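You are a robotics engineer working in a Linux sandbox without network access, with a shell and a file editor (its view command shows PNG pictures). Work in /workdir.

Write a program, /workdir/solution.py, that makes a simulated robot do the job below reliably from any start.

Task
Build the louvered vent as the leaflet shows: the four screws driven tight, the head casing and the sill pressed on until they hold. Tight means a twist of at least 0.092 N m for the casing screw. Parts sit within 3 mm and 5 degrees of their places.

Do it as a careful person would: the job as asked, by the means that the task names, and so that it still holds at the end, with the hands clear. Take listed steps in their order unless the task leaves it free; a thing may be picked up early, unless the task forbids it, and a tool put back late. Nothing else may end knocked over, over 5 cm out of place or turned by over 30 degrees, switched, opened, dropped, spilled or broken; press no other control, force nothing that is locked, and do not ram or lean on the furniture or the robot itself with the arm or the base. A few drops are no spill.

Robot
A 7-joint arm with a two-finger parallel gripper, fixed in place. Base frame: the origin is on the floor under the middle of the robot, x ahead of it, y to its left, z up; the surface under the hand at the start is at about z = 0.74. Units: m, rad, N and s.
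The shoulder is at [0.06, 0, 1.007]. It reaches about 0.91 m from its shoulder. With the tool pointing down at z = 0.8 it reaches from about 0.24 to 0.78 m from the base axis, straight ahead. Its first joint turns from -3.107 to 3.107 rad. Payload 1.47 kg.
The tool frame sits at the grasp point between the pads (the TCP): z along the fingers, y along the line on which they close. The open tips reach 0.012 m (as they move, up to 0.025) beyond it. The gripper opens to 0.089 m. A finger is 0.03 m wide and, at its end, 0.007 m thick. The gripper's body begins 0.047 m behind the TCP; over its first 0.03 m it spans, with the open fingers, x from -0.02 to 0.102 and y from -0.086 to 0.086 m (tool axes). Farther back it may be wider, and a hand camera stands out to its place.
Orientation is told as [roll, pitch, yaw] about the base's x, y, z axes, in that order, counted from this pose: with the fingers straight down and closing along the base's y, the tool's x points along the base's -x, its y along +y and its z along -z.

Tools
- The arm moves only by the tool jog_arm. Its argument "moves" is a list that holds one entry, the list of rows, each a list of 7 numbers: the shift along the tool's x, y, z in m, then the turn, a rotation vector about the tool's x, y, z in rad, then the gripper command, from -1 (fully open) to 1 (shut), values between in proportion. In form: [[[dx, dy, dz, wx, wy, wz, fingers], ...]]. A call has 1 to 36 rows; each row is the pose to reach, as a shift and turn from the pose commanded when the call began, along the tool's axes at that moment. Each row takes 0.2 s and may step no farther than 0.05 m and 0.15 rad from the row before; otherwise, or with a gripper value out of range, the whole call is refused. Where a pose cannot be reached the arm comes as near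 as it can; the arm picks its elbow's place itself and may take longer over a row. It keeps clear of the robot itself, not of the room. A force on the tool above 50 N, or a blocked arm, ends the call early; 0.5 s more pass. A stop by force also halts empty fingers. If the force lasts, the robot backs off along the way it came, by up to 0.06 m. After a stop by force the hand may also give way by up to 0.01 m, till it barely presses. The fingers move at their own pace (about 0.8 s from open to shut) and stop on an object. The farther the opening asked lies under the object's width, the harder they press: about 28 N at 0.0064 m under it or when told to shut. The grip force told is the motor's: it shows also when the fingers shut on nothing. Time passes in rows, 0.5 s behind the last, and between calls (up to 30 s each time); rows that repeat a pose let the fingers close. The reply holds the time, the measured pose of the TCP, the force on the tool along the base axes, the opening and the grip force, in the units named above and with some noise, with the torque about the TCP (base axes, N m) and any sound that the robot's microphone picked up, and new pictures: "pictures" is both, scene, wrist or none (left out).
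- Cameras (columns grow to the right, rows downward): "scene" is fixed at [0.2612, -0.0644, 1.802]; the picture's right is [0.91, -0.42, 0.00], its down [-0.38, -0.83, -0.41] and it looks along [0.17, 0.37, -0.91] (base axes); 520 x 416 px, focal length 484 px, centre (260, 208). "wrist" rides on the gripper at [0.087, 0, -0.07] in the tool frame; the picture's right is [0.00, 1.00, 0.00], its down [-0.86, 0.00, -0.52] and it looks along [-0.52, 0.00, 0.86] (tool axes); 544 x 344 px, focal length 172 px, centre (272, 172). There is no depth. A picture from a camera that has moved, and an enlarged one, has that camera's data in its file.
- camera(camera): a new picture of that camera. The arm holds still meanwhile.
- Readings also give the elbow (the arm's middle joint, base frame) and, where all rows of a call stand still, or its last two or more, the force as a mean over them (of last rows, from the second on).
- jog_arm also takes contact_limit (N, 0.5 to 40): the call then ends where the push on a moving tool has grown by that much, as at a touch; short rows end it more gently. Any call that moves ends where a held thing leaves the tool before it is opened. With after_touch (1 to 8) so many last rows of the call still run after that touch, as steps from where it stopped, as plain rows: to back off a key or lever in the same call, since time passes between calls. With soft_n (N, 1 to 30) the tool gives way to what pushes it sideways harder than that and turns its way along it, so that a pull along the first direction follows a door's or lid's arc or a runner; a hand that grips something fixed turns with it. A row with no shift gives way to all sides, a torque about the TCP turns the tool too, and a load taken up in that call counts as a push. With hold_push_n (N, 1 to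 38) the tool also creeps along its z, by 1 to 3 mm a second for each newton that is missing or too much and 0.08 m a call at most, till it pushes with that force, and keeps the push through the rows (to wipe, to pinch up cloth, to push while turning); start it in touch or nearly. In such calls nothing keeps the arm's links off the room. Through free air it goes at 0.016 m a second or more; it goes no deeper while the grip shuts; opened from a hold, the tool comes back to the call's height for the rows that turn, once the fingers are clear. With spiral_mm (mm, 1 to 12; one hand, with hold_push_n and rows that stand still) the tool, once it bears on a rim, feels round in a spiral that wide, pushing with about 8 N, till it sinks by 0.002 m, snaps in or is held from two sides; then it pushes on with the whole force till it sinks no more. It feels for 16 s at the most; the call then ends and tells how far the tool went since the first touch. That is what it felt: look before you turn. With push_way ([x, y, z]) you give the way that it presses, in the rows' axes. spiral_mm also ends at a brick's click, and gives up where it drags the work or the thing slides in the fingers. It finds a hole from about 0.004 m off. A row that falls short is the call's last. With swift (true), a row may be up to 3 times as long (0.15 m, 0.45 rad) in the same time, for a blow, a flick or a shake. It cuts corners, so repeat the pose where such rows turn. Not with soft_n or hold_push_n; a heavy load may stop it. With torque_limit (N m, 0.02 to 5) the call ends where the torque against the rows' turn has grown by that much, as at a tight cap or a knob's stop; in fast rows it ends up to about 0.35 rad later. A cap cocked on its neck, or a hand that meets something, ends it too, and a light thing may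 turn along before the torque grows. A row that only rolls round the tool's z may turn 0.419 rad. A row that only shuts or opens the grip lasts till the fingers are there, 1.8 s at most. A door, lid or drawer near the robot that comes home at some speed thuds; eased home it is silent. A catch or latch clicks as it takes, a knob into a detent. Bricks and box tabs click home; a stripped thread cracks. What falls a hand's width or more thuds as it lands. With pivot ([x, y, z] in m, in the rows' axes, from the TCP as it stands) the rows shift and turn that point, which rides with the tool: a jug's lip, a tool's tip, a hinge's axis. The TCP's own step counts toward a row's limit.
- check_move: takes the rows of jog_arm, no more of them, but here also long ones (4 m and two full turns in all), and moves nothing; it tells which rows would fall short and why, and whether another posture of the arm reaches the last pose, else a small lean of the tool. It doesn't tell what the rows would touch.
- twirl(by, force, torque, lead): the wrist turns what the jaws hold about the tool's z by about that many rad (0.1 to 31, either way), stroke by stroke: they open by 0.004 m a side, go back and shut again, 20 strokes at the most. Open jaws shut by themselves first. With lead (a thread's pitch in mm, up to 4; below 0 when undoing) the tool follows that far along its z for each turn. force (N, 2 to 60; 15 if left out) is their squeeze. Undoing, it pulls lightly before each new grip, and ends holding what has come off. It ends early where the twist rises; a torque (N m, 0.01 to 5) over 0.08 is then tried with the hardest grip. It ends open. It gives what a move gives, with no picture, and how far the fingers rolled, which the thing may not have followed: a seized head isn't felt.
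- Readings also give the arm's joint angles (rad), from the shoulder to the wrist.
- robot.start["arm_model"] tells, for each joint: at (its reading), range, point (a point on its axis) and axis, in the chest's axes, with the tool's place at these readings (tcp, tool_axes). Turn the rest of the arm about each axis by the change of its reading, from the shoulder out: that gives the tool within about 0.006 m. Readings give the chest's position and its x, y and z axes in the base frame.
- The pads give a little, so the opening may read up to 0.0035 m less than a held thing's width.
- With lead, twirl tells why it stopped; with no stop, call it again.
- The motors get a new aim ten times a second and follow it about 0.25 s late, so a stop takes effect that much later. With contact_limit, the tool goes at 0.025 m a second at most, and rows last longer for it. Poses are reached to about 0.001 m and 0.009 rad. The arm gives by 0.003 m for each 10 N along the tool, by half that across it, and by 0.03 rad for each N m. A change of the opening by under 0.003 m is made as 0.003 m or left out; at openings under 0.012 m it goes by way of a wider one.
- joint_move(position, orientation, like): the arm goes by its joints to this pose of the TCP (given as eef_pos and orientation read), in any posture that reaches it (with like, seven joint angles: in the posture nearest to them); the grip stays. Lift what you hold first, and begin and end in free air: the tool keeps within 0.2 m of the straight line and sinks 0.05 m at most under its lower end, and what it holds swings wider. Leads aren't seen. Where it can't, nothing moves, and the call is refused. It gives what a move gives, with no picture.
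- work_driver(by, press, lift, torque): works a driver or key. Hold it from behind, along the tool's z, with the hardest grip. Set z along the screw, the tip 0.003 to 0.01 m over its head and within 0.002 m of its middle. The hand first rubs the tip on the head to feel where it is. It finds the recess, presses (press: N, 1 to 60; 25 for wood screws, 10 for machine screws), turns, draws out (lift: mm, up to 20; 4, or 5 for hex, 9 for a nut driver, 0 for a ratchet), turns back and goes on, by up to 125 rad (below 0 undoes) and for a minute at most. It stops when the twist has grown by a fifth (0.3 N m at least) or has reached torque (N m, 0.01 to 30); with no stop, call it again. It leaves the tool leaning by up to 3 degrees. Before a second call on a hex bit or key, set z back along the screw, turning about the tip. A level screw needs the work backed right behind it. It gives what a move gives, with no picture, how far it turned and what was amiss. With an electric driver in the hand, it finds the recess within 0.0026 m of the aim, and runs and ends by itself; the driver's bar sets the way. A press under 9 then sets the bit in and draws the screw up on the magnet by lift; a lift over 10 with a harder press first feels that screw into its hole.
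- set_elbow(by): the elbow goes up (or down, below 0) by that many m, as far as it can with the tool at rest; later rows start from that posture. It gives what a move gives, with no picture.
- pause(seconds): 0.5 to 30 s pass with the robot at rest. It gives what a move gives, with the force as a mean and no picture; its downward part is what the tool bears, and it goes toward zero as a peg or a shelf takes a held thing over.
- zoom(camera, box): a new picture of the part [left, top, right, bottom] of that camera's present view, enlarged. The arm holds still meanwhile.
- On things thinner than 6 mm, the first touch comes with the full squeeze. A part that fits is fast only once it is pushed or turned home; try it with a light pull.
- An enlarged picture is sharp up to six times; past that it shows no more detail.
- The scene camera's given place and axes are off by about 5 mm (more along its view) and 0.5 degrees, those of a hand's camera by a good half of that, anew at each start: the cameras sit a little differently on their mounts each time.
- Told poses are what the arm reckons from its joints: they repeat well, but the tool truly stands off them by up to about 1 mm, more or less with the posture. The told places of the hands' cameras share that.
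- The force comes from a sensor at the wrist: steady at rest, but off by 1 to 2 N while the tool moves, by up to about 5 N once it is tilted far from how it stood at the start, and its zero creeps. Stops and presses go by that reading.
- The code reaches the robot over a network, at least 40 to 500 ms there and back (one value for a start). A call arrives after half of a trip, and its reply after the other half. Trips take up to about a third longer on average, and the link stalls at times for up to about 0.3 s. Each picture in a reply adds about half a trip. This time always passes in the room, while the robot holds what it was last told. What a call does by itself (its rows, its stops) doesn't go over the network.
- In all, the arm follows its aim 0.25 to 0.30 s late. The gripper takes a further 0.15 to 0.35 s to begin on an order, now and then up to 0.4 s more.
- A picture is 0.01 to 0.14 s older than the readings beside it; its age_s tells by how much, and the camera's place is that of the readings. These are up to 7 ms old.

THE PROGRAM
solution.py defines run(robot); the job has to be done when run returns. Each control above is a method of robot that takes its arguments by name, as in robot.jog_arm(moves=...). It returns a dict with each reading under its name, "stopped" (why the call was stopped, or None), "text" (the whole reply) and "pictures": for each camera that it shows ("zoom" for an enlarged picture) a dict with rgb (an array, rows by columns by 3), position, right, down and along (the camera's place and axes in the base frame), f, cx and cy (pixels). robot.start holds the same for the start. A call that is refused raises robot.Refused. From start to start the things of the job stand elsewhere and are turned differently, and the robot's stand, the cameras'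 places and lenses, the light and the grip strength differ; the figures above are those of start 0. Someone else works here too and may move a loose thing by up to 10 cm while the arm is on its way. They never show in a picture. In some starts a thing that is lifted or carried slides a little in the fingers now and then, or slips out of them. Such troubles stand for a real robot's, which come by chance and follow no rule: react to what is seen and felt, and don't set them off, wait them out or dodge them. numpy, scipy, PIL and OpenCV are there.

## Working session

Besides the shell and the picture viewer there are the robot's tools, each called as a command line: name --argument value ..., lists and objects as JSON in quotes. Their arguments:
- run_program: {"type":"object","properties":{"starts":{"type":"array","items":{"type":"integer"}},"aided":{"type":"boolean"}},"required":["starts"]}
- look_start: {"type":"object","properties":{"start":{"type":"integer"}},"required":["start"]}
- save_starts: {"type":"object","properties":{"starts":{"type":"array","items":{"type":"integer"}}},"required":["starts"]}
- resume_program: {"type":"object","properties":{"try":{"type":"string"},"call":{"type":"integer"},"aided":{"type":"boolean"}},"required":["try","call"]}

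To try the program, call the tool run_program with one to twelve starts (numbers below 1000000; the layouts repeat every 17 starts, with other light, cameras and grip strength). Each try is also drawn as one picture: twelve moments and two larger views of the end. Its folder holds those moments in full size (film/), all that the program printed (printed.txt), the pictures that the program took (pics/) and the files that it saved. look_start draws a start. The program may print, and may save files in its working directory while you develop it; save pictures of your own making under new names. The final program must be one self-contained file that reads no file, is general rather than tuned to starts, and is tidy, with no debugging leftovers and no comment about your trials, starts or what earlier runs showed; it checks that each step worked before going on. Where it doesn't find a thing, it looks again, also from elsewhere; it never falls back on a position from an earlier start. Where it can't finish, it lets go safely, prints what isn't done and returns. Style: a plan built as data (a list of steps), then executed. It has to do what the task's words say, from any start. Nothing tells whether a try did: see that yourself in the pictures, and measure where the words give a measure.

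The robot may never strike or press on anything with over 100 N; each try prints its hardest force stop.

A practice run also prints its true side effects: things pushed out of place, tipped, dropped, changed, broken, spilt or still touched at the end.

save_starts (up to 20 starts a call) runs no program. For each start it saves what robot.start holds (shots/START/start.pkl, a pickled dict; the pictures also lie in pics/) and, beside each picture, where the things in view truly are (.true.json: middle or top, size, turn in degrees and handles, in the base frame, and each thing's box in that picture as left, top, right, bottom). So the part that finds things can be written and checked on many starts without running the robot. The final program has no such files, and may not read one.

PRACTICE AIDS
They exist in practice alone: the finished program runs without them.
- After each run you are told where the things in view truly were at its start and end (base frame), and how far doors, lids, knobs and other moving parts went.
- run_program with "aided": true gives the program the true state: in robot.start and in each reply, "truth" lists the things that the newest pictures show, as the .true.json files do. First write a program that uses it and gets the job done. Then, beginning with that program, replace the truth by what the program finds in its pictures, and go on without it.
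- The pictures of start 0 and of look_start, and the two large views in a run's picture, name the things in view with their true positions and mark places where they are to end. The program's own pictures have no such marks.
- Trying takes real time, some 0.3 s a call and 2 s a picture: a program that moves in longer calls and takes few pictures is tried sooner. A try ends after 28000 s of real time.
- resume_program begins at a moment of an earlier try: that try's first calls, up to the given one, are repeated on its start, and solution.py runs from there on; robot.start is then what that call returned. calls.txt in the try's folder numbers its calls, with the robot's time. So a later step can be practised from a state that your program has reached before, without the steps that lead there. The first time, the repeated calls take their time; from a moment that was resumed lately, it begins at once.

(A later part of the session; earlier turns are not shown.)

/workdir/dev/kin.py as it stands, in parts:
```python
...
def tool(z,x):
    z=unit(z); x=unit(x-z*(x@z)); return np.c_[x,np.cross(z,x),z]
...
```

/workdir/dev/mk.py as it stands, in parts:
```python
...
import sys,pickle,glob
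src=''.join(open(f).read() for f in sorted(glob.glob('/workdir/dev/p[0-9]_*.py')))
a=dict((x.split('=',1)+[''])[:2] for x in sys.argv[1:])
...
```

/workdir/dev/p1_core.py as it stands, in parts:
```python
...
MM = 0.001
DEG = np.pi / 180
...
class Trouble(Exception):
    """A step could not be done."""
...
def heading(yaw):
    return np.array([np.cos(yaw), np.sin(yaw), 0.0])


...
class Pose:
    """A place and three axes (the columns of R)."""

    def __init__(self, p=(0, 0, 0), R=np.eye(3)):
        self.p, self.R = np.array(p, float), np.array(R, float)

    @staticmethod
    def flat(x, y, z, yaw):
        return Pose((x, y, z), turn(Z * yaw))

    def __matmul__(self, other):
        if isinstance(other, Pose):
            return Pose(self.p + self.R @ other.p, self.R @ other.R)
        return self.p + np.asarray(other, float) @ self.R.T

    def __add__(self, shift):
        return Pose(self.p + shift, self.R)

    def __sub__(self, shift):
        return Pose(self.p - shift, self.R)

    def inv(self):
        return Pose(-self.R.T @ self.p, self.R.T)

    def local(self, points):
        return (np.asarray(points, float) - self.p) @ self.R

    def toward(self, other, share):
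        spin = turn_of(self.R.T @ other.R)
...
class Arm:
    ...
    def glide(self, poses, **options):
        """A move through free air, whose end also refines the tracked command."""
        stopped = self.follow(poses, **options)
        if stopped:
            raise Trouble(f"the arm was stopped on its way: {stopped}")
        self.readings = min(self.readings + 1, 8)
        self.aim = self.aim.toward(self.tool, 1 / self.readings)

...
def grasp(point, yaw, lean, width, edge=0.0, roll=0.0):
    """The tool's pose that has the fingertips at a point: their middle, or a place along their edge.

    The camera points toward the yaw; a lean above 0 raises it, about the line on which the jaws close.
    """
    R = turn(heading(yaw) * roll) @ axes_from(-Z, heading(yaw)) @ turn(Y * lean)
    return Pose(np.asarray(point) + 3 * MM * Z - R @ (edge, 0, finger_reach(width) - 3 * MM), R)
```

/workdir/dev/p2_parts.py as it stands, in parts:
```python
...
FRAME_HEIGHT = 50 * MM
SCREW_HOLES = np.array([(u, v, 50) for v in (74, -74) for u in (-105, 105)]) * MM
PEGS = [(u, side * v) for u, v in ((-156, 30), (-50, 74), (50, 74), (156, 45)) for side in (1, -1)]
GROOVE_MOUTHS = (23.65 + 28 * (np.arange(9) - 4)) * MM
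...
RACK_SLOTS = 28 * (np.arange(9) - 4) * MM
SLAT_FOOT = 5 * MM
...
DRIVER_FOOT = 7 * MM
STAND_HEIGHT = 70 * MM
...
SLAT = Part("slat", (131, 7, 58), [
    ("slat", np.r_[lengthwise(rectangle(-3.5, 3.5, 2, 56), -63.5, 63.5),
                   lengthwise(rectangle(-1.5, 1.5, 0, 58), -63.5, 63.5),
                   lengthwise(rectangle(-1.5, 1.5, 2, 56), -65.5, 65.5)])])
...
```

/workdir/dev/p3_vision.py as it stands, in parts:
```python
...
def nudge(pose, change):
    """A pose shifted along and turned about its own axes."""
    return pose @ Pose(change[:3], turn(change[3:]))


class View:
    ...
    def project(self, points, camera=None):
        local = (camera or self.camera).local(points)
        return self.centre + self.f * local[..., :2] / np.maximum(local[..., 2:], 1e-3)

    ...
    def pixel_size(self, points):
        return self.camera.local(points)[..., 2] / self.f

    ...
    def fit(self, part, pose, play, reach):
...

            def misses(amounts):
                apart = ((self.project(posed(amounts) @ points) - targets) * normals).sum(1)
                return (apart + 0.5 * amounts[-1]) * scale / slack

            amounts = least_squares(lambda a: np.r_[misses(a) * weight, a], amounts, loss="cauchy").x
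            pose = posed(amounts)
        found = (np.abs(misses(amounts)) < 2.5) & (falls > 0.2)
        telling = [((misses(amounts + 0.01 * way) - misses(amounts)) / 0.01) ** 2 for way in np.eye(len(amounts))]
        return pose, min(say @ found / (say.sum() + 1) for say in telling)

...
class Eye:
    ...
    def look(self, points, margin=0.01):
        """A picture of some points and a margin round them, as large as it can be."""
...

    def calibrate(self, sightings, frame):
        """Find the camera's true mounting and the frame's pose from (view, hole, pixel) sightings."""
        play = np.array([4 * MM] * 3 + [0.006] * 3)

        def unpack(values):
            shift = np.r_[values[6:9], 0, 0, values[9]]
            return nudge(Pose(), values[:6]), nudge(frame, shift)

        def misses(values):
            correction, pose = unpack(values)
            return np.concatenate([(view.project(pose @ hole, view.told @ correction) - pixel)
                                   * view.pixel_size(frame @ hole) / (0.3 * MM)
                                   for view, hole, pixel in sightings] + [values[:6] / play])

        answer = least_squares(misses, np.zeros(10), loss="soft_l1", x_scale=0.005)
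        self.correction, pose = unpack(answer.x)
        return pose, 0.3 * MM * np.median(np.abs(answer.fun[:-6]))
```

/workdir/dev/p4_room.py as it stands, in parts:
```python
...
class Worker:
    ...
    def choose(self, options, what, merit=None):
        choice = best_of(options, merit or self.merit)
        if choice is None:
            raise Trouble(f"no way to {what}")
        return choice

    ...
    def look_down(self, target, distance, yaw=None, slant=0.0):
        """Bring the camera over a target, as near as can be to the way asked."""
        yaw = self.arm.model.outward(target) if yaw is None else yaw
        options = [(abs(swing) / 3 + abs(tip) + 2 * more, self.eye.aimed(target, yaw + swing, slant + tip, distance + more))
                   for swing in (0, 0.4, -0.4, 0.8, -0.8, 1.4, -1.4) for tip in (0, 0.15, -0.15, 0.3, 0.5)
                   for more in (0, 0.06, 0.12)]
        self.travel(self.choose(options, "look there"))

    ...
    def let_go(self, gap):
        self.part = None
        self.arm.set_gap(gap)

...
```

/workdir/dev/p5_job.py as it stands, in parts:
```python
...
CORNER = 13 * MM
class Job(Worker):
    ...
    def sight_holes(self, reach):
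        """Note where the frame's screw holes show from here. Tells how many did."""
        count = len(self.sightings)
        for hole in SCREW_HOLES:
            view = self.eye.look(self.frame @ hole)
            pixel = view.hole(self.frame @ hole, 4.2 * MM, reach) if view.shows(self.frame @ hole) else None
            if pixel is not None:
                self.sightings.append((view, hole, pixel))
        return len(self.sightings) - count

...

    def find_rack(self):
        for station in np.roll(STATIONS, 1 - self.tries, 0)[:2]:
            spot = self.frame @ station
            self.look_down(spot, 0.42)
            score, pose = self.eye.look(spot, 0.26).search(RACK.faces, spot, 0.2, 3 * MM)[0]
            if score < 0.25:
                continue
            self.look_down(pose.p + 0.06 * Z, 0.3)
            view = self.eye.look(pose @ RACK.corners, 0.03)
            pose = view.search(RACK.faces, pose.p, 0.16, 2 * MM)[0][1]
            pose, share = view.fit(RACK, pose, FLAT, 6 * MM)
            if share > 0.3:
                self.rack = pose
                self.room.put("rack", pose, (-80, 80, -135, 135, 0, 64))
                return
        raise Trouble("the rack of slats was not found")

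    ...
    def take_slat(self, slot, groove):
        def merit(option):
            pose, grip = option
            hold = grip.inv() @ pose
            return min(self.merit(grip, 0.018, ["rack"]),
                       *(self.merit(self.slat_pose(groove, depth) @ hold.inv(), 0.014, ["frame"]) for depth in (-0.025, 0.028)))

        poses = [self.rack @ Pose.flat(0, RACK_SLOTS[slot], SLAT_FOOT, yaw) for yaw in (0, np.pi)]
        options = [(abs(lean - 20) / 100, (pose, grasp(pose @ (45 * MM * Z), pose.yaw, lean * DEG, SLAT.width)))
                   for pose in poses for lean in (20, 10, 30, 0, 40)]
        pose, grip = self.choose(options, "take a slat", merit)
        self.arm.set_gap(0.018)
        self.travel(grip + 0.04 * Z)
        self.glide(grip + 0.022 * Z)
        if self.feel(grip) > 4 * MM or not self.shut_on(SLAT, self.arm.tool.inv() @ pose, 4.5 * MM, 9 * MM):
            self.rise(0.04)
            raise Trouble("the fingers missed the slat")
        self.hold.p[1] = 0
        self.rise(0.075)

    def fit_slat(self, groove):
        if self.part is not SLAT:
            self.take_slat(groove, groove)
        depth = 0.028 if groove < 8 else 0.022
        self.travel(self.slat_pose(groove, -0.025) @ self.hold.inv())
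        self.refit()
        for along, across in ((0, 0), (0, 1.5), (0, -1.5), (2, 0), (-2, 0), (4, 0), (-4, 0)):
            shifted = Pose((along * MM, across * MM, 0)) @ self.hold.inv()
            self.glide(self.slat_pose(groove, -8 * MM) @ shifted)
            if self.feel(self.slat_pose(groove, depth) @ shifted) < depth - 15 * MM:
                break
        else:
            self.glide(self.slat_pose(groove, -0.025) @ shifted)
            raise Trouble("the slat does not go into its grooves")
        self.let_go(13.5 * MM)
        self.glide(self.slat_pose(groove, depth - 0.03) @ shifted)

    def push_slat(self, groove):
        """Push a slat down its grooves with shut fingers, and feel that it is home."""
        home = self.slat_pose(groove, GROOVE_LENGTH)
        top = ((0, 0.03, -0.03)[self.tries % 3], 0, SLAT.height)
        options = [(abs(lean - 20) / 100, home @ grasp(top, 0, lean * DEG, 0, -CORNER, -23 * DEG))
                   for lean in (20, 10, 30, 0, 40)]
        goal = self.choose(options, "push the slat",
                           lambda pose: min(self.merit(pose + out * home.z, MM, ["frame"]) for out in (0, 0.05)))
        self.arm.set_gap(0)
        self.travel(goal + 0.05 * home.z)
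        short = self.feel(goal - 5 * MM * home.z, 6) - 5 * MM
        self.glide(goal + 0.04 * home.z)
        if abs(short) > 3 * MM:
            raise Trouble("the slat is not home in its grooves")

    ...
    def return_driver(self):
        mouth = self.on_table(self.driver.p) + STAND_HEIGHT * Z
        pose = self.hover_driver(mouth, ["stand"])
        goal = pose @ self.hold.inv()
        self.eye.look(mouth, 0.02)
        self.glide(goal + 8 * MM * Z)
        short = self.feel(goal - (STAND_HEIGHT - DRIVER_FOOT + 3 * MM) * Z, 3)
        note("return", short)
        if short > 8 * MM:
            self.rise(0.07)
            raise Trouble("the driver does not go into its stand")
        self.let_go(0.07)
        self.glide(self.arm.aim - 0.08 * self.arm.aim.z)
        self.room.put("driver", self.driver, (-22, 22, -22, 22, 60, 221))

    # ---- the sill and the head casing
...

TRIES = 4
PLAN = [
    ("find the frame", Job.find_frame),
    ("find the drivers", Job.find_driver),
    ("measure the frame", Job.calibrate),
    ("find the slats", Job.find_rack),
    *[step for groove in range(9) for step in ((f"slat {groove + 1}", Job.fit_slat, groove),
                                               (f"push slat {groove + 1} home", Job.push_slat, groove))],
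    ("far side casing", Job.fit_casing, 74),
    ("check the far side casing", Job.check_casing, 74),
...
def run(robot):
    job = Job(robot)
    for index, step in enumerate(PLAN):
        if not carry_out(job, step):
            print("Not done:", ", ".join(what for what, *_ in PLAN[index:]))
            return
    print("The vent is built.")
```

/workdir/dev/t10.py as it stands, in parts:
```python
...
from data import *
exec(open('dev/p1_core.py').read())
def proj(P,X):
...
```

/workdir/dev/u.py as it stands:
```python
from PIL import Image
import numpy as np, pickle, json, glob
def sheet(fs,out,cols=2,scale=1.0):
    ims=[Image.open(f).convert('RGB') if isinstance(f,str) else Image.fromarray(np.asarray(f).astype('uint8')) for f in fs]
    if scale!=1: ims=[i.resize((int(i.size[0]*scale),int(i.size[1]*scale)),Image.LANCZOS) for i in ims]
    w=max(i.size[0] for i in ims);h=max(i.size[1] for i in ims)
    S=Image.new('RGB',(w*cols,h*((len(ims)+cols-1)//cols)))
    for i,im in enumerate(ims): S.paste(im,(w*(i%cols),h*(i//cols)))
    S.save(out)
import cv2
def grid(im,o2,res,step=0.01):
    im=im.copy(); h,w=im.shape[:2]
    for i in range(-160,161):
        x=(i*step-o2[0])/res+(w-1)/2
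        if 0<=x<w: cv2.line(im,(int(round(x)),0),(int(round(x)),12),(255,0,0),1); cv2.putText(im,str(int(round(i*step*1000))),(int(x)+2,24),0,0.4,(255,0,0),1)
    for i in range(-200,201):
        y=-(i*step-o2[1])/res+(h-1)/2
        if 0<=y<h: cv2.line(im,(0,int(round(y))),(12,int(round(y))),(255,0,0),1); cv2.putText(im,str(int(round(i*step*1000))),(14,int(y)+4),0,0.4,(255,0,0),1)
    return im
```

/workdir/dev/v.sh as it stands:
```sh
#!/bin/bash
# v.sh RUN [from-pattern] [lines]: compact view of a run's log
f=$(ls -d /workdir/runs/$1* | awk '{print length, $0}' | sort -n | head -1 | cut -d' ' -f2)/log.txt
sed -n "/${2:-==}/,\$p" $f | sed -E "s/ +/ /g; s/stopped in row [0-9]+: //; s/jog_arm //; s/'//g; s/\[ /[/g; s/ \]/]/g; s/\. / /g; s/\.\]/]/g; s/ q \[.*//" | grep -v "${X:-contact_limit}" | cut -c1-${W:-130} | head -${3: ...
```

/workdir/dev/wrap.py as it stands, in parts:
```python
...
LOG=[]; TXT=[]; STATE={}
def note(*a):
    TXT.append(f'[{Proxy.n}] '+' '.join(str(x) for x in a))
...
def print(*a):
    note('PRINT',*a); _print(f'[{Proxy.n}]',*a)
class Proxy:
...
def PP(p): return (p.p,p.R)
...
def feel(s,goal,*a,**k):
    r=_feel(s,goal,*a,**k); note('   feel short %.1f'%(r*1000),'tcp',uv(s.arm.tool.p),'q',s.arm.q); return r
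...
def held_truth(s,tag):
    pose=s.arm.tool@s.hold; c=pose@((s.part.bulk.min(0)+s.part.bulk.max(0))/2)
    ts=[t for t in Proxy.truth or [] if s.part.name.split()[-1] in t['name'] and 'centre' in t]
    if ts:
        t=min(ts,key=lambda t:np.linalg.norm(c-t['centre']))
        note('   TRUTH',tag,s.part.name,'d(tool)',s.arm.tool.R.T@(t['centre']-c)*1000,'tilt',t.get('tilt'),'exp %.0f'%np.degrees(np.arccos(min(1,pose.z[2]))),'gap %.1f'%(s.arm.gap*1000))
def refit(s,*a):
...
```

View /workdir/pics/a.png

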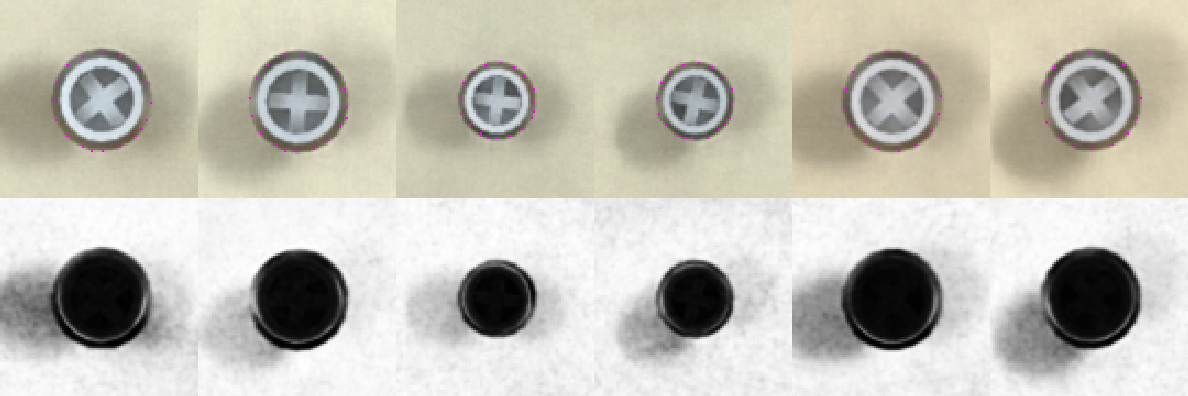

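```bash
cd /workdir/dev; cat > ed.py <<'E'
def sub(f,a,b):
    f={'1':'p1_core.py','2':'p2_parts.py','3':'p3_vision.py','4':'p4_room.py','5':'p5_job.py'}.get(str(f),f); f='/workdir/dev/'+f
    s=open(f).read(); assert s.count(a)==1,(f,s.count(a),a); open(f,'w').write(s.replace(a,b))
def between(f,a,b,new):
    f={'1':'p1_core.py','2':'p2_parts.py','3':'p3_vision.py','4':'p4_room.py','5':'p5_job.py'}.get(str(f),f); f='/workdir/dev/'+f
    s=open(f).read(); assert s.count(a)==1,(f,s.count(a),a); i=s.index(a); k=s.index(b,i+1) if b else len(s); open(f,'w').write(s[:i]+new+s[k:])
E
python3 - <<'E'
from ed import *
sub(3,"for way in np.eye(len(amounts))]","for way in np.eye(len(amounts))[:-1]]")
sub(3,'''    def calibrate(self, sightings, frame):
        """Find the camera's true mounting and the frame's pose from (view, hole, pixel) sightings."""
        play = np.array([4 * MM] * 3 + [0.006] * 3)
''','''    @staticmethod
    def locate(sightings, frame):
        """The frame's pose on the table from (view, hole, pixel) sightings, and the worst miss."""
        def misses(values):
            pose = nudge(frame, np.r_[values[:2], 0, 0, 0, values[2]])
            return np.concatenate([(view.project(pose @ hole) - pixel) * view.pixel_size(frame @ hole) / MM
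                                   for view, hole, pixel in sightings])

        answer = least_squares(misses, np.zeros(3), x_scale=0.005)
        return nudge(frame, np.r_[answer.x[:2], 0, 0, 0, answer.x[2]]), np.abs(answer.fun).max() * MM

    def calibrate(self, sightings, frame):
        """Find the camera's true mounting and the frame's pose from (view, hole, pixel) sightings."""
        play = np.array([4 * MM] * 3 + [0.006] * 3)
''')
sub(5,'''        for hole in SCREW_HOLES:
            view''','''        for hole in SCREW_HOLES - HOLE_SHADE * Z:
            view''')
sub(2,"PEGS = [","HOLE_SHADE = 0.7 * MM\nPEGS = [")
sub(5,'''    def find_rack(self):''','''    def relocate_frame(self):
        """Measure the frame anew: it has some play in its fence."""
        self.sightings = []
        self.look_down(self.frame @ (FRAME_HEIGHT * Z), 0.24 + 0.04 * self.tries)
        if self.sight_holes(5 * MM) < 3:
            raise Trouble("the frame's holes are not in view")
        frame, miss = self.eye.locate(self.sightings, self.frame)
        note('   LOCATE',self.frame.local(frame.p)*1000,(frame.yaw-self.frame.yaw)/DEG,miss*1000)
        if miss > MM:
            raise Trouble("the frame's holes could not be measured")
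        self.frame = frame

    def find_rack(self):''')
between(5,"        poses = [self.rack @","        pose, grip = self.choose(options, \"take a slat\"",'''        poses = [self.rack @ Pose.flat(0, RACK_SLOTS[slot], SLAT_FOOT, yaw) for yaw in (0, np.pi)]
        options = [(0.1 * rank + 10 * offset, (pose, grasp(pose @ (-offset, 0, 45 * MM), pose.yaw + (lean < 0) * np.pi, lean * DEG, SLAT.width)))
                   for pose in poses for rank, lean in enumerate((-30, -20, 20, 40, 50)) for offset in (0, 0.025)]
''')
between(5,"        options = [(abs(lean - 20) / 100, home @","        goal = self.choose(options, \"push the slat\"",'''        options = [(0.05 * rank + cost, home @ grasp(top, (lean < 0) * np.pi, lean * DEG, 0, -CORNER * np.sign(lean), -roll * np.sign(lean) * DEG))
                   for rank, lean in enumerate((20, -20, 30, -30, 40, -40)) for cost, roll in ((0, 23), (0.3, 35))]
''')
sub(5,"for along, across in ((0, 0), (0, 1.5), (0, -1.5), (2, 0), (-2, 0), (4, 0), (-4, 0)):","for along, across in ((0, 0), (1.5, 0), (-1.5, 0), (0, 1.2), (0, -1.2), (3, 0), (-3, 0)):")
between(5,"    *[step for groove in range(9)","    (\"far side casing\"",'''    *slat_steps(0, 1),
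    ("measure the frame again", Job.relocate_frame),
    *slat_steps(2, 3, 4, 5, 6, 7, 8),
    ("measure the frame once more", Job.relocate_frame),
''')
sub(5,"TRIES = 4\n",'''def slat_steps(*grooves):
    return [step for groove in grooves for step in ((f"slat {groove + 1}", Job.fit_slat, groove),
                                                    (f"push slat {groove + 1} home", Job.push_slat, groove))]


TRIES = 4
''')
between(5,"        self.eye.look(mouth, 0.02)","        self.let_go(0.07)",'''        self.eye.look(mouth, 0.02)
        for offset in [np.zeros(3)] + [4 * MM * heading(turn * np.pi / 3) for turn in range(6)]:
            self.glide(goal + offset + 8 * MM * Z)
            short = self.feel(goal + offset - (STAND_HEIGHT - DRIVER_FOOT + 3 * MM) * Z, 3)
            note("return", short)
            if short < 8 * MM:
                break
            self.glide(goal + offset + 8 * MM * Z)
        else:
            raise Trouble("the driver does not go into its stand")
''')
sub('wrap.py',"        note('   TRUTH',tag","        if np.linalg.norm(c-t['centre'])<0.06: note('   TRUTH',tag")
sub('wrap.py',"'gap %.1f'%(s.arm.gap*1000))","'dyaw %.0f'%((t['yaw']-np.degrees(pose.yaw)+45)%90-45),'gap %.1f'%(s.arm.gap*1000))")
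sub('wrap.py',"    pose=s.arm.tool@s.hold; c=","    LOG.append(dict(kind='held',tag=tag,n=Proxy.n,part=s.part.name,tool=PP(s.arm.tool),hold=PP(s.hold),step=STATE.get('what'),gap=s.arm.gap))\n    pose=s.arm.tool@s.hold; c=")
sub('wrap.py',"s.part.name.split()[-1] in t['name']","s.part.name.split()[-1].replace('screw','casing screw') in t['name']")
sub(5,'''print("Not done:", ", ".join(what for what, *_ in PLAN[index:]))''','''print("Not done:", PLAN[index][0], "and the steps after it")''')
E
python3 mk.py
```

```text
(no output)
```

run_program --starts '[1,3,4,5,6,7]' --aided true

```text
start 1: the program ran to its end; ended at 902 s after 605 calls; force stops 0; side effects: vent screw2 on the floor; picture: runs/033_start1/film.png
truly, at the start (base frame, m): louver slat middle [0.055, 0.55, 0.774], turned 45.0 degrees; louver slat middle [0.075, 0.57, 0.774], turned 45.0 degrees; louver slat middle [0.095, 0.59, 0.774], turned 45.0 degrees; louver slat middle [0.115, 0.61, 0.774], turned 45.0 degrees; louver slat middle [0.134, 0.629, 0.774], turned 45.0 degrees; louver slat middle [0.154, 0.649, 0.774], turned 45.0 degrees; louver slat middle [0.174, 0.669, 0.774], turned 45.0 degrees; louver slat middle [0.194, 0.689, 0.774], turned 45.0 degrees; louver slat middle [0.214, 0.708, 0.774], turned 45.0 degrees; side casing middle [0.229, 0.303, 0.746], turned -43.0 degrees; side casing middle [0.344, 0.324, 0.746], turned 136.0 degrees; head casing middle [0.478, 0.186, 0.755], turned -44.0 degrees; dark sill middle [0.77, 0.156, 0.753], turned -14.0 degrees; casing screw middle [0.53, 0.166, 0.743], turned -175.0 degrees; casing screw middle [0.351, 0.155, 0.743], turned -99.0 degrees; casing screw middle [0.598, -0.016, 0.743], turned -64.0 degrees
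truly, at the end (base frame, m): louver slat middle [0.472, 0.385, 0.767], turned -45.0 degrees; louver slat middle [0.452, 0.405, 0.767], turned -45.0 degrees; louver slat middle [0.432, 0.425, 0.767], turned -45.0 degrees; louver slat middle [0.412, 0.445, 0.767], turned -45.0 degrees; louver slat middle [0.393, 0.464, 0.767], turned -45.0 degrees; louver slat middle [0.372, 0.484, 0.767], turned -45.0 degrees; louver slat middle [0.353, 0.504, 0.767], turned -45.0 degrees; louver slat middle [0.333, 0.523, 0.767], turned -45.0 degrees; louver slat middle [0.313, 0.543, 0.767], turned -45.0 degrees; side casing middle [0.445, 0.516, 0.796], turned 135.0 degrees; side casing middle [0.34, 0.412, 0.796], turned -45.0 degrees; head casing middle [0.478, 0.186, 0.755], turned -44.0 degrees; dark sill middle [0.77, 0.156, 0.753], turned -14.0 degrees; casing screw middle [0.266, 0.486, 0.803], turned 27.0 degrees; casing screw middle [0.371, 0.59, 0.803], turned 46.0 degrees; electric cross screwdriver middle [0.613, 0.307, 0.899], turned -24.0 degrees
truly, parts that move: way bar (green end pushed in: it drives in; red: o slides from -5 (shut) to 5 (open) mm: 5 at the start, 5 to 5 on the way, 5 at the end
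[330] stand screw 1: the screw slipped out of the fingers
[398] stand screw 2: the screw slipped out of the fingers
[509] stand screw 4: no screw was found
[540] stand screw 4: no screw was found
[569] stand screw 4: no screw was found
[604] stand screw 4: no screw was found
[605] Not done: stand screw 4 and the steps after it

start 3: the program ran to its end; ended at 1174 s after 615 calls; force stops 0; side effects: none; picture: runs/033_start3/film.png
truly, at the start (base frame, m): louver slat middle [0.197, 0.409, 0.774], turned 45.0 degrees; louver slat middle [0.216, 0.429, 0.774], turned 45.0 degrees; louver slat middle [0.236, 0.448, 0.774], turned 45.0 degrees; louver slat middle [0.256, 0.468, 0.774], turned 45.0 degrees; louver slat middle [0.276, 0.488, 0.774], turned 45.0 degrees; louver slat middle [0.296, 0.508, 0.774], turned 45.0 degrees; louver slat middle [0.315, 0.528, 0.774], turned 45.0 degrees; louver slat middle [0.335, 0.547, 0.774], turned 45.0 degrees; louver slat middle [0.355, 0.567, 0.774], turned 45.0 degrees; side casing middle [0.298, 0.242, 0.746], turned -41.0 degrees; side casing middle [0.408, 0.248, 0.746], turned -44.0 degrees; head casing middle [0.598, 0.069, 0.755], turned -34.0 degrees; dark sill middle [0.7, 0.01, 0.753], turned -43.0 degrees; casing screw middle [0.719, 0.144, 0.743], turned 67.0 degrees; casing screw middle [0.879, -0.081, 0.743], turned 13.0 degrees; casing screw middle [0.808, -0.049, 0.743], turned -38.0 degrees
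truly, at the end (base frame, m): louver slat middle [0.613, 0.243, 0.767], turned 135.0 degrees; louver slat middle [0.593, 0.263, 0.767], turned -45.0 degrees; louver slat middle [0.573, 0.283, 0.767], turned -45.0 degrees; louver slat middle [0.554, 0.303, 0.767], turned -45.0 degrees; louver slat middle [0.533, 0.322, 0.767], turned -45.0 degrees; louver slat middle [0.514, 0.342, 0.767], turned -45.0 degrees; louver slat middle [0.494, 0.362, 0.767], turned -45.0 degrees; louver slat middle [0.475, 0.382, 0.767], turned -45.0 degrees; louver slat middle [0.455, 0.402, 0.767], turned -45.0 degrees; side casing middle [0.586, 0.375, 0.796], turned 135.0 degrees; side casing middle [0.482, 0.27, 0.796], turned -45.0 degrees; head casing middle [0.651, 0.206, 0.805], turned -45.0 degrees; dark sill middle [0.424, 0.433, 0.804], turned -45.0 degrees; casing screw middle [0.512, 0.449, 0.793], turned -99.0 degrees; casing screw middle [0.556, 0.196, 0.793], turned 33.0 degrees; casing screw middle [0.661, 0.301, 0.793], turned -120.0 degrees
[409] stand screw 4: the fingers missed the screw
[615] The vent is built.

start 4: the program ran to its end; ended at 892 s after 493 calls; force stops 0; side effects: none; picture: runs/033_start4/film.png
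truly, at the start (base frame, m): louver slat middle [0.126, 0.409, 0.774], turned 45.0 degrees; louver slat middle [0.146, 0.428, 0.774], turned 45.0 degrees; louver slat middle [0.166, 0.448, 0.774], turned 45.0 degrees; louver slat middle [0.185, 0.468, 0.774], turned 45.0 degrees; louver slat middle [0.205, 0.488, 0.774], turned 45.0 degrees; louver slat middle [0.225, 0.508, 0.774], turned 45.0 degrees; louver slat middle [0.245, 0.527, 0.774], turned 45.0 degrees; louver slat middle [0.265, 0.547, 0.774], turned 45.0 degrees; louver slat middle [0.284, 0.567, 0.774], turned 45.0 degrees; side casing middle [0.31, 0.173, 0.746], turned -39.0 degrees; side casing middle [0.379, 0.218, 0.746], turned -45.0 degrees; head casing middle [0.54, 0.049, 0.755], turned 116.0 degrees; dark sill middle [0.633, -0.005, 0.753], turned -37.0 degrees
truly, at the end (base frame, m): louver slat middle [0.542, 0.243, 0.767], turned 135.0 degrees; louver slat middle [0.522, 0.262, 0.767], turned 135.0 degrees; louver slat middle [0.502, 0.282, 0.767], turned 135.0 degrees; louver slat middle [0.443, 0.342, 0.767], turned -45.0 degrees; louver slat middle [0.423, 0.362, 0.767], turned -45.0 degrees; louver slat middle [0.404, 0.382, 0.767], turned -45.0 degrees; louver slat middle [0.384, 0.401, 0.767], turned 135.0 degrees; side casing middle [0.41, 0.27, 0.796], turned -45.0 degrees; side casing middle [0.515, 0.374, 0.796], turned -45.0 degrees; head casing middle [0.54, 0.049, 0.755], turned 116.0 degrees; dark sill middle [0.633, -0.005, 0.753], turned -37.0 degrees; casing screw middle [0.865, 0.097, 0.743], turned -46.0 degrees; casing screw middle [0.589, 0.3, 0.803], turned 135.0 degrees; cross screwdriver middle [0.737, 0.122, 0.841], turned -44.0 degrees; electric cross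 screwdriver middle [0.676, 0.179, 0.899], turned -44.0 degrees; tool block middle [0.707, 0.15, 0.775], turned -44.0 degrees
truly, parts that move: way bar (green end pushed in: it drives in; red: o slides from -5 (shut) to 5 (open) mm: 5 at the start, 5 to 5 on the way, 5 at the end
[429] stand screw 4: no way to take the screw
[450] stand screw 4: no way to take the screw
[471] stand screw 4: no way to take the screw
[492] stand screw 4: no way to take the screw
[493] Not done: stand screw 4 and the steps after it

start 5: the program ran to its end; ended at 259 s after 198 calls; force stops 0; side effects: vent slat5 is still touched; picture: runs/033_start5/film.png
truly, at the start (base frame, m): louver slat middle [0.161, 0.444, 0.774], turned 45.0 degrees; louver slat middle [0.181, 0.464, 0.774], turned 45.0 degrees; louver slat middle [0.201, 0.484, 0.774], turned 45.0 degrees; louver slat middle [0.221, 0.503, 0.774], turned 45.0 degrees; louver slat middle [0.24, 0.523, 0.774], turned 45.0 degrees; louver slat middle [0.26, 0.543, 0.774], turned 45.0 degrees; louver slat middle [0.28, 0.563, 0.774], turned 45.0 degrees; louver slat middle [0.3, 0.583, 0.774], turned 45.0 degrees; louver slat middle [0.32, 0.602, 0.774], turned 45.0 degrees; side casing middle [0.328, 0.215, 0.746], turned -47.0 degrees; side casing middle [0.345, 0.295, 0.746], turned -48.0 degrees; head casing middle [0.591, 0.105, 0.755], turned -45.0 degrees; dark sill middle [0.695, 0.054, 0.753], turned -45.0 degrees; casing screw middle [0.683, -0.151, 0.743], turned 60.0 degrees; vent frame middle [0.499, 0.357, 0.769], turned -45.0 degrees; vent leaflet middle [0.619, 0.549, 0.873], turned -41.0 degrees
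truly, at the end (base frame, m): louver slat middle [0.161, 0.444, 0.774], turned 45.0 degrees; louver slat middle [0.181, 0.464, 0.774], turned 45.0 degrees; louver slat middle [0.201, 0.484, 0.774], turned 45.0 degrees; louver slat middle [0.221, 0.503, 0.774], turned 45.0 degrees; louver slat middle [0.24, 0.523, 0.774], turned 45.0 degrees; louver slat middle [0.518, 0.329, 0.85], turned -45.0 degrees; louver slat middle [0.467, 0.382, 0.77], turned -135.0 degrees; louver slat middle [0.439, 0.417, 0.767], turned -45.0 degrees; louver slat middle [0.418, 0.436, 0.767], turned -45.0 degrees; side casing middle [0.328, 0.215, 0.746], turned -47.0 degrees; side casing middle [0.345, 0.295, 0.746], turned -48.0 degrees; head casing middle [0.591, 0.105, 0.755], turned -45.0 degrees; dark sill middle [0.695, 0.054, 0.753], turned -45.0 degrees; casing screw middle [0.683, -0.151, 0.743], turned 60.0 degrees; vent frame middle [0.498, 0.357, 0.769], turned -45.0 degrees; vent leaflet middle [0.619, 0.549, 0.873], turned -41.0 degrees
truly, parts that move: way bar (green end pushed in: it drives in; red: o slides from -5 (shut) to 5 (open) mm: 5 at the start, 5 to 5 on the way, 5 at the end
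[109] push slat 3 home: the slat is not home in its grooves
[114] push slat 3 home: the slat is not home in its grooves
[143] slat 4: the slat does not go into its grooves
[161] slat 4: the slat does not go into its grooves
[179] slat 4: the slat does not go into its grooves
[197] slat 4: the slat does not go into its grooves
[198] Not done: slat 4 and the steps after it

start 6: the program ran to its end; ended at 760 s after 458 calls; force stops 0; side effects: vent screw0 is still touched; picture: runs/033_start6/film.png
truly, at the start (base frame, m): louver slat middle [0.091, 0.515, 0.774], turned 45.0 degrees; louver slat middle [0.11, 0.535, 0.774], turned 45.0 degrees; louver slat middle [0.13, 0.554, 0.774], turned 45.0 degrees; louver slat middle [0.15, 0.574, 0.774], turned 45.0 degrees; louver slat middle [0.17, 0.594, 0.774], turned 45.0 degrees; louver slat middle [0.19, 0.614, 0.774], turned 45.0 degrees; louver slat middle [0.209, 0.634, 0.774], turned 45.0 degrees; louver slat middle [0.229, 0.653, 0.774], turned 45.0 degrees; louver slat middle [0.249, 0.673, 0.774], turned 45.0 degrees; side casing middle [0.197, 0.334, 0.746], turned -47.0 degrees; side casing middle [0.365, 0.277, 0.746], turned -50.0 degrees; head casing middle [0.54, 0.151, 0.755], turned -43.0 degrees; dark sill middle [0.56, 0.09, 0.753], turned -46.0 degrees; vent frame middle [0.428, 0.428, 0.769], turned -45.0 degrees
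truly, at the end (base frame, m): louver slat middle [0.507, 0.35, 0.767], turned 135.0 degrees; louver slat middle [0.487, 0.37, 0.767], turned -45.0 degrees; louver slat middle [0.467, 0.389, 0.767], turned -45.0 degrees; louver slat middle [0.448, 0.409, 0.767], turned -45.0 degrees; louver slat middle [0.428, 0.429, 0.767], turned -45.0 degrees; louver slat middle [0.408, 0.449, 0.767], turned -45.0 degrees; louver slat middle [0.388, 0.468, 0.767], turned -45.0 degrees; louver slat middle [0.368, 0.488, 0.767], turned -45.0 degrees; louver slat middle [0.348, 0.508, 0.767], turned -45.0 degrees; side casing middle [0.48, 0.481, 0.796], turned -45.0 degrees; side casing middle [0.376, 0.377, 0.796], turned 135.0 degrees; head casing middle [0.54, 0.151, 0.755], turned -43.0 degrees; dark sill middle [0.56, 0.09, 0.753], turned -46.0 degrees; casing screw middle [0.449, 0.299, 0.867], turned 51.0 degrees; casing screw middle [0.301, 0.45, 0.803], turned 62.0 degrees; vent frame middle [0.428, 0.429, 0.769], turned -45.0 degrees
truly, parts that move: way bar (green end pushed in: it drives in; red: o slides from -5 (shut) to 5 (open) mm: 5 at the start, 5 to 5 on the way, 5 at the end
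[451] stand screw 4: the arm was stopped on its way: fell short
[453] stand screw 4: the arm was stopped on its way: fell short
[455] stand screw 4: the arm was stopped on its way: fell short
[457] stand screw 4: the arm was stopped on its way: fell short
[458] Not done: stand screw 4 and the steps after it

start 7: the program ran to its end; ended at 230 s after 148 calls; force stops 0; side effects: none; picture: runs/033_start7/film.png
truly, at the start (base frame, m): louver slat middle [0.126, 0.409, 0.774], turned 45.0 degrees; louver slat middle [0.146, 0.428, 0.774], turned 45.0 degrees; louver slat middle [0.166, 0.448, 0.774], turned 45.0 degrees; louver slat middle [0.185, 0.468, 0.774], turned 45.0 degrees; louver slat middle [0.205, 0.488, 0.774], turned 45.0 degrees; louver slat middle [0.225, 0.508, 0.774], turned 45.0 degrees; louver slat middle [0.245, 0.527, 0.774], turned 45.0 degrees; louver slat middle [0.265, 0.547, 0.774], turned 45.0 degrees; louver slat middle [0.284, 0.567, 0.774], turned 45.0 degrees; side casing middle [0.306, 0.164, 0.746], turned -45.0 degrees; side casing middle [0.34, 0.254, 0.746], turned -48.0 degrees; head casing middle [0.555, 0.053, 0.755], turned -45.0 degrees; dark sill middle [0.654, 0.06, 0.753], turned -47.0 degrees; vent frame middle [0.463, 0.322, 0.769], turned -45.0 degrees; electric cross screwdriver middle [0.773, 0.228, 0.899], turned -35.0 degrees; vent leaflet middle [0.588, 0.598, 0.873], turned -42.0 degrees
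truly, at the end (base frame, m): louver slat middle [0.126, 0.409, 0.774], turned 45.0 degrees; louver slat middle [0.146, 0.428, 0.774], turned 45.0 degrees; louver slat middle [0.166, 0.448, 0.774], turned 45.0 degrees; louver slat middle [0.185, 0.468, 0.774], turned 45.0 degrees; louver slat middle [0.235, 0.504, 0.769], turned 99.0 degrees; louver slat middle [0.442, 0.342, 0.767], turned -45.0 degrees; louver slat middle [0.423, 0.362, 0.767], turned -45.0 degrees; louver slat middle [0.403, 0.381, 0.767], turned -45.0 degrees; louver slat middle [0.383, 0.401, 0.767], turned -45.0 degrees; side casing middle [0.306, 0.164, 0.746], turned -45.0 degrees; side casing middle [0.34, 0.254, 0.746], turned -48.0 degrees; head casing middle [0.555, 0.053, 0.755], turned -45.0 degrees; dark sill middle [0.654, 0.06, 0.753], turned -47.0 degrees; vent frame middle [0.463, 0.322, 0.769], turned -45.0 degrees; vent leaflet middle [0.588, 0.598, 0.873], turned -42.0 degrees
truly, parts that move: way bar (green end pushed in: it drives in; red: o slides from -5 (shut) to 5 (open) mm: 5 at the start, 5 to 5 on the way, 5 at the end
[123] slat 5: the slat slipped out of the fingers
[131] slat 5: the fingers missed the slat
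[139] slat 5: the fingers missed the slat
[147] slat 5: the fingers missed the slat
[148] Not done: slat 5 and the steps after it
```

```bash
cd /workdir; cat > dev/sl.py <<'E'
import sys,re,glob,numpy as np
for d in sorted(glob.glob(f'/workdir/runs/{sys.argv[1]}*')):
    ref=None; out=[]; n=0
    for l in open(d+'/log.txt'):
        m=re.match(r'\[(\d+)\] +TRUTH (\w+) (.*) d\(tool\) \[(.*)\] tilt (\d+) exp (\d+) dyaw (\S+) gap (\S+)',l)
        if m:
            v=np.array(m[4].split(),float)
            if m[2]=='shut': ref=v; n+=1; y0=int(m[7]); g0=m[8]
            elif ref is not None and (np.abs((v-ref)[[0,2]]).max()>2 or (abs(int(m[7]))>1 and m[3]!='screw')):
                out.append(f'[{m[1]}] {m[3]} {np.round(v-ref,1)} tilt {m[5]}/{m[6]} dyaw {m[7]} gap {g0}>{m[8]}'); ref=v
        if 'slipped' in l: out.append(l.strip())
    print(d[-7:],n,'carries'); [print('   ',o) for o in out]
E
python3 dev/sl.py 033; dev/v.sh 033_start5 "== slat 3" 22;  dev/v.sh 033_start7 "== slat 5" 8; grep -h LOCATE runs/033*/log.txt | cut -c1-70 | head -6
```

```text
_start1 19 carries
    [107] slat [ 4.2 -0.4  6.3] tilt 45/45 dyaw -0 gap 7.0>6.6
    [330] PRINT stand screw 1: the screw slipped out of the fingers
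    [398] PRINT stand screw 2: the screw slipped out of the fingers
_start3 21 carries
_start4 16 carries
_start5 4 carries
    [92] slat [12.6  0.2 11. ] tilt 46/45 dyaw -0 gap 6.8>6.8
_start6 19 carries
_start7 5 carries
    [89] slat [3.8 1.1 6.2] tilt 45/45 dyaw 0 gap 6.7>6.7
    [123] PRINT slat 5: the slat slipped out of the fingers
[83] == slat 3 t 115.6
[87] feel short -0.1 tcp [-287.9 -8.5 71.9]
[88] shut slat True 6.8 tool z [-50 -0 -86]
[89] TRUTH shut slat d(tool) [0.3 -0.2 -0.2] tilt 0 exp 0 dyaw -0 gap 6.8
[92] fit slat share 0.09 at [-15.9 -11.4 67.7] d [-11.9 0.1 -1.4] [-0 11.8 0]
[92] TRUTH refit slat d(tool) [12.9 0 10.8] tilt 46 exp 45 dyaw -0 gap 6.8
[94] feel short 21.7 tcp [9.7 -11.3 93.6]
[96] feel short 18.7 tcp [7.6 -9.1 91.5]
[98] feel short 16.9 tcp [6.5 -12.3 90.1]
[100] feel short 13.2 tcp [3.4 -10.9 88]
[102] feel short 9.6 tcp [2.3 -10.7 83.9]
[104] == push slat 3 home t 147.7
[108] feel short 0.8 tcp [-27.2 4.2 69]
[109] PRINT push slat 3 home: the slat is not home in its grooves
[113] feel short 0.5 tcp [-27.7 35 69.1]
[114] PRINT push slat 3 home: the slat is not home in its grooves
[118] feel short 2.4 tcp [-26.8 -24.6 70.8]
[119] == slat 4 t 173.9
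[123] feel short -1.0 tcp [-288 -36.9 71]
[124] shut slat True 6.8 tool z [-50 -0 -87]
[125] TRUTH shut slat d(tool) [0.6 0.2 0.4] tilt 0 exp 0 dyaw -0 gap 6.8
[128] fit slat share 0.44 at [13.8 -5.8 67.4] d [-5.9 -0.4 -0.1] [0 1.9 -0]
[116] == slat 5 t 186.2
[120] feel short -0.3 tcp [-288.4 -61.7 71.8]
[121] shut slat True 7.3 tool z [-50 -0 -87]
[122] TRUTH shut slat d(tool) [-1 -0.7 0.6] tilt 1 exp 0 dyaw -1 gap 7.3
[123] {} stop: the held thing left the tool; the commanded pose is now the measured one [] F [0.1, -0.6, 0.1] M [0.07, 0.0, -0.04]
[123] FOLLOW the held thing left the tool; the commanded pose is now the measured one
[123] PRINT slat 5: the slat slipped out of the fingers
[128] feel short -0.2 tcp [-288 -61.7 71.9]
[80]    LOCATE [-0.2  0.5  0. ] -0.009929795799454577 0.04778603714547
[247]    LOCATE [-0.5  0.3  0. ] -0.004552515501424234 0.0594224695932
[83]    LOCATE [-0.8  0.1  0. ] -0.044856178279803635 0.09236824873766
[215]    LOCATE [0.2 0.3 0. ] 0.005001126828807176 0.06324637756012139
[82]    LOCATE [-0.5  0.5  0. ] 0.010178804272775241 0.093503743335305
[216]    LOCATE [ 0.5 -0.3  0. ] -0.1771336741235909 0.184814637310115
```

```bash
cd /workdir; python3 - <<'E'
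import sys; sys.path.insert(0,'dev')
from u import *
import glob
print(sorted(glob.glob('runs/033_start5/film/*'))[-4:])
a=sorted(glob.glob('runs/033_start5/film/*'))[-1]; b=sorted(glob.glob('runs/033_start7/film/*'))[-1]
i5=Image.open('runs/033_start5/film.png').crop((0,600,1280,1000)); i7=Image.open('runs/033_start7/film.png').crop((0,600,1280,1000))
sheet([np.array(i5.convert('RGB')),np.array(i7.convert('RGB'))],'pics/a.png',1)
E
```

```text
['runs/033_start5/film/08_166s.png', 'runs/033_start5/film/09_195s.png', 'runs/033_start5/film/10_230s.png', 'runs/033_start5/film/11_259s.png']
```

View /workdir/pics/a.png

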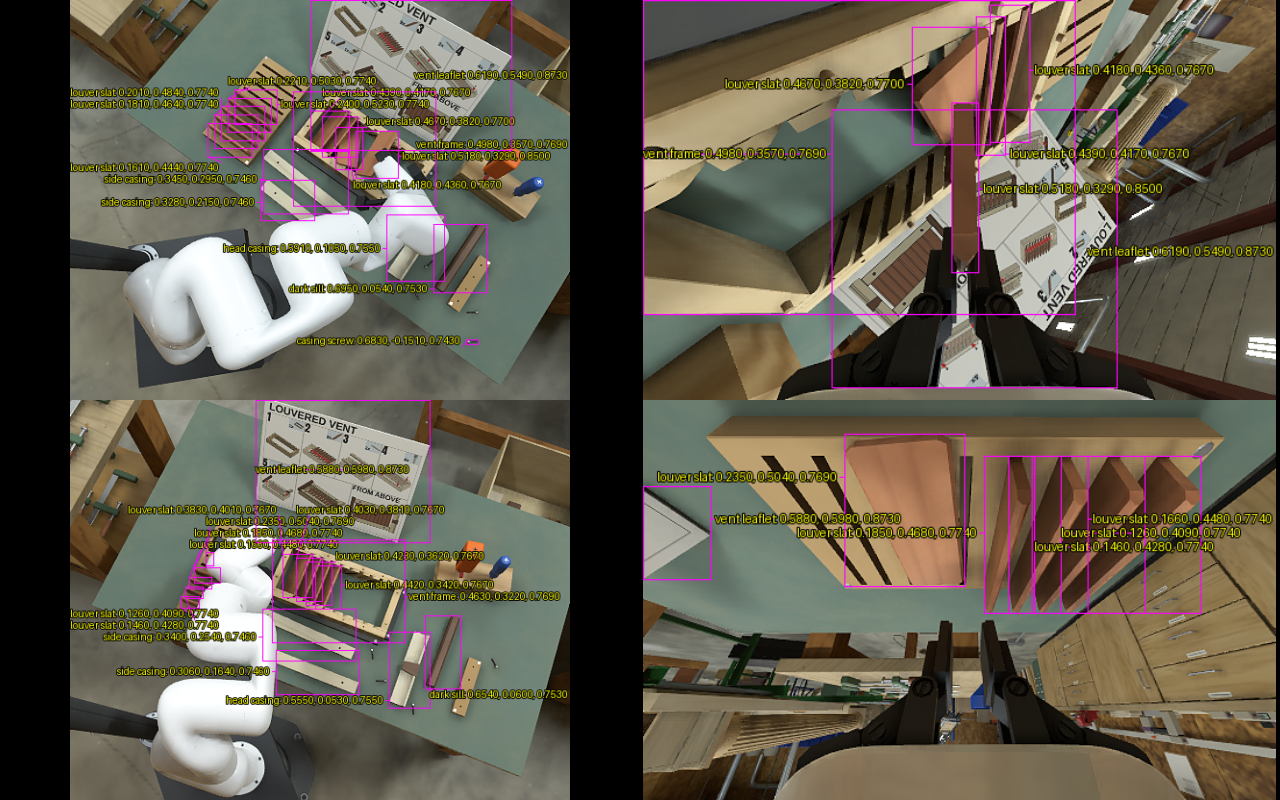

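```bash
cd /workdir; sed -n '322,332p;391,400p' runs/033_start1/calls.txt | cut -c1-110; X='search\|touch' dev/v.sh 033_start1 "== stand screw 1" 90 | grep -v "share 0.[45]\|TRUTH" | cut -c1-100 | head -52; W=330 dev/v.sh 033_start6 "^.44[89]" 6; dev/v.sh 033_start4 "== stand screw 4" 40 | grep fit | head -4
```

```text
322 494.9 s jog_arm
323 494.9 s zoom
324 495.9 s jog_arm
325 497.6 s jog_arm
326 499.2 s jog_arm
327 500.6 s jog_arm
328 500.7 s zoom
329 501.7 s jog_arm
330 505.8 s jog_arm
331 507.2 s jog_arm
332 509.3 s jog_arm
391 612.8 s zoom
392 613.8 s jog_arm
393 615.6 s jog_arm
394 616.4 s jog_arm
395 617.6 s jog_arm
396 617.7 s zoom
397 618.9 s jog_arm
398 621.8 s jog_arm
399 623.2 s jog_arm
400 627.6 s jog_arm
[311] == stand screw 1 t 482.6
[319] fit screw share 0.81 at [195.7 -238.7 0] d [0.3 0.3 0] [0 0 -0.3]
[323] fit screw share 0.71 at [195.3 -239.4 0] d [0.7 0.1 0] [0 0 0.1]
[325] feel short 3.8 tcp [191.9 -243.1 28.9]
[327] shut screw True 9.0 tool z [-19 -28 -94]
[330] {} stop: the held thing left the tool; the commanded pose is now the measured one [heard: thud
[330] FOLLOW the held thing left the tool; the commanded pose is now the measured one
[330] PRINT stand screw 1: the screw slipped out of the fingers
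[331] {contact_limit: 10} stop: [heard: thud, thud, thud] F [-0.6, 0.1, -0.8] M [0.05, -0.1, -0.02] 
[334] fit screw share 0.35 at [279.3 -233.2 0] d [0.5 -2.3 0] [0 0 4.6]
[334] fit screw share 0.36 at [279.1 -210.2 0] d [-0.3 0.1 0] [0 0 7.1]
[339] fit screw share 1.00 at [487.8 -183.9 0] d [1.2 1 0] [0 0 -3.4]
[344] fit screw share 0.65 at [487.7 -184.4 0] d [0.4 0 0] [0 0 -1.3]
[346] feel short 3.1 tcp [487.5 -184.4 25.1]
[348] shut screw True 9.0 tool z [0 0 -100]
[356] feel short 2.0 tcp [-100.2 -180 26.1]
[360] UNWIND [2.7 -0.5 -1.1 1.8 -0.5 1.7 0.4] [1.2 -0.2 0 1.8 0 1.5 -0] took 2.5
[363] fit screw share 0.96 at [-99.1 -179.7 0] d [-0.9 -0.3 0] [0 0 -0]
[367] fit screw share 0.93 at [-98.7 -180.1 0] d [-0.5 0.4 0] [0 0 -0.4]
[369] feel short 3.5 tcp [-88.7 -180.6 26.8]
[371] shut screw True 9.0 tool z [-82 -1 -57]
[376] fit screw share 0.08 at [-108.1 71.7 113.1] d [1.1 -0.7 0.1] [0 0.1 0]
[378] feel short 0.6 tcp [-83.5 79.4 95.8]
[382] fit screw head share 1.00 at [-104.8 74 63] d [0.3 0.5 0] [0 0 0]
[382] == stand screw 2 t 594.5
[385] fit screw share 0.91 at [483 -136.6 0] d [0.2 0.7 0] [0 0 0.2]
[389] UNWIND [1.9 0.4 -2.1 1.8 0.3 1.6 -0.3] [0.1 -0.2 -0 1.8 0 1.5 -0] took 3.2999999999999545
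[391] fit screw share 0.76 at [481.6 -137.1 0] d [0.3 -1.5 0] [0 0 -0.2]
[393] feel short 3.3 tcp [481.5 -137.2 25.3]
[395] shut screw True 9.0 tool z [-0 0 -100]
[398] {} stop: the held thing left the tool; the commanded pose is now the measured one [heard: thud
[398] FOLLOW the held thing left the tool; the commanded pose is now the measured one
[398] PRINT stand screw 2: the screw slipped out of the fingers
[404] fit screw share 1.00 at [318.6 -118.3 0] d [0.1 -0.1 0] [0 0 -0.2]
[408] fit screw share 0.62 at [318.7 -118.4 0] d [-0.1 0 0] [0 0 1]
[410] feel short 3.2 tcp [318.7 -118.3 25.2]
[412] shut screw True 9.0 tool z [-0 -0 -100]
[419] feel short 2.2 tcp [-99.8 -180.8 26.3]
[424] fit screw share 0.95 at [-99.6 -180.5 0] d [0.3 -0.2 0] [0 0 0.3]
[428] fit screw share 0.96 at [-99.3 -180.5 0] d [-0.3 0 0] [0 0 0.1]
[430] feel short 3.4 tcp [-88.8 -180.2 26.7]
[432] shut screw True 9.0 tool z [-82 -2 -58]
[436] fit screw share 0.00 at [110.1 73.4 114.5] d [-0 0.2 -0] [-0 0 -0]
[438] feel short 0.1 tcp [83.7 74.4 95]
[442] fit screw head share 0.91 at [105.4 73.5 63] d [-0.6 -0.1 0] [0 0 0]
[442] == stand screw 3 t 690.3
[445] fit screw share 0.95 at [348.5 -65.4 0] d [-0.1 -1.6 0] [0 0 5.7]
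[449] fit screw share 0.84 at [347.9 -66.2 0] d [-0.9 0.3 0] [0 0 -0.8]
[451] feel short 3.1 tcp [348.3 -65.6 25.1]
[453] shut screw True 9.0 tool z [-0 0 -100]
[460] feel short 1.8 tcp [-99.7 -180 25.9]
[465] fit screw share 1.00 at [-98.9 -179.1 0] d [-0.4 -0.2 0] [0 0 0.5]
[448] shut screw True 8.7 tool z [-82 -5 -58]
[449] TRUTH shut screw d(tool) [-0.1 0.6 2.2] tilt 84 exp 0 dyaw -22 gap 8.7
[451] FOLLOW fell short
[451] PRINT stand screw 4: the arm was stopped on its way: fell short
[453] FOLLOW fell short
[453] PRINT stand screw 4: the arm was stopped on its way: fell short
[428] fit screw share 0.91 at [437.6 139.9 0] d [-0 -0.8 0] [0 0 1.2]
[428] fit screw share 0.48 at [445.8 118.3 0] d [-0.1 0.2 0] [0 0 1.8]
[449] fit screw share 0.96 at [437.4 139.7 0] d [-0.4 -0 0] [0 0 0.6]
[449] fit screw share 0.48 at [445.3 118 0] d [0.3 -0.2 0] [0 0 0.2]
```

```bash
cd /workdir; grep -A0 "FOLLOW" runs/033_start6/log.txt | head -2 | cut -c1-420;  grep "feel" runs/033_start6/log.txt | tail -4| cut -c1-160; S=0.8 python3 dev/lg.py 2 033_start4 427 429
```

```text
[451]    FOLLOW fell short q [ 306. -130. -164.  127.  -98.  201.   53.] want [ 66.  70.   0. 132.  -0. 164.   0.] off (np.float64(0.009786120055555148), np.float64(0.08667909985862038)) t: 752.7 | eef_pos: [0.4588, 0.3182, 0.8631] | orientation: [-0.075, -0.517, -2.395] | force: [-0.4, -0.4, -1.1] | moment: [0.0, 0.01, -0.01] | finger_gap: 0.0087 | finger_force: 27.9 | joint angles: [3.063, -1.302
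--
[411]    feel short -0.1 tcp [-112.   -52.4   95. ] q [ 1.2  0.8 -0.2  1.2  0.1  1.6 -0.1]
[425]    feel short 3.0 tcp [413.7  23.9  24.9] q [ 0.6  1.2 -0.8  1.   0.8  1.2  2.2]
[435]    feel short 2.1 tcp [ -99.6 -180.1   26. ] q [ 2.   0.3 -0.8  2.5  0.5  0.5 -1.6]
[446]    feel short 3.5 tcp [ -89.2 -178.5   26.7] q [ 2.5 -1.2 -2.   2.4 -0.4  0.5 -1.6]
```

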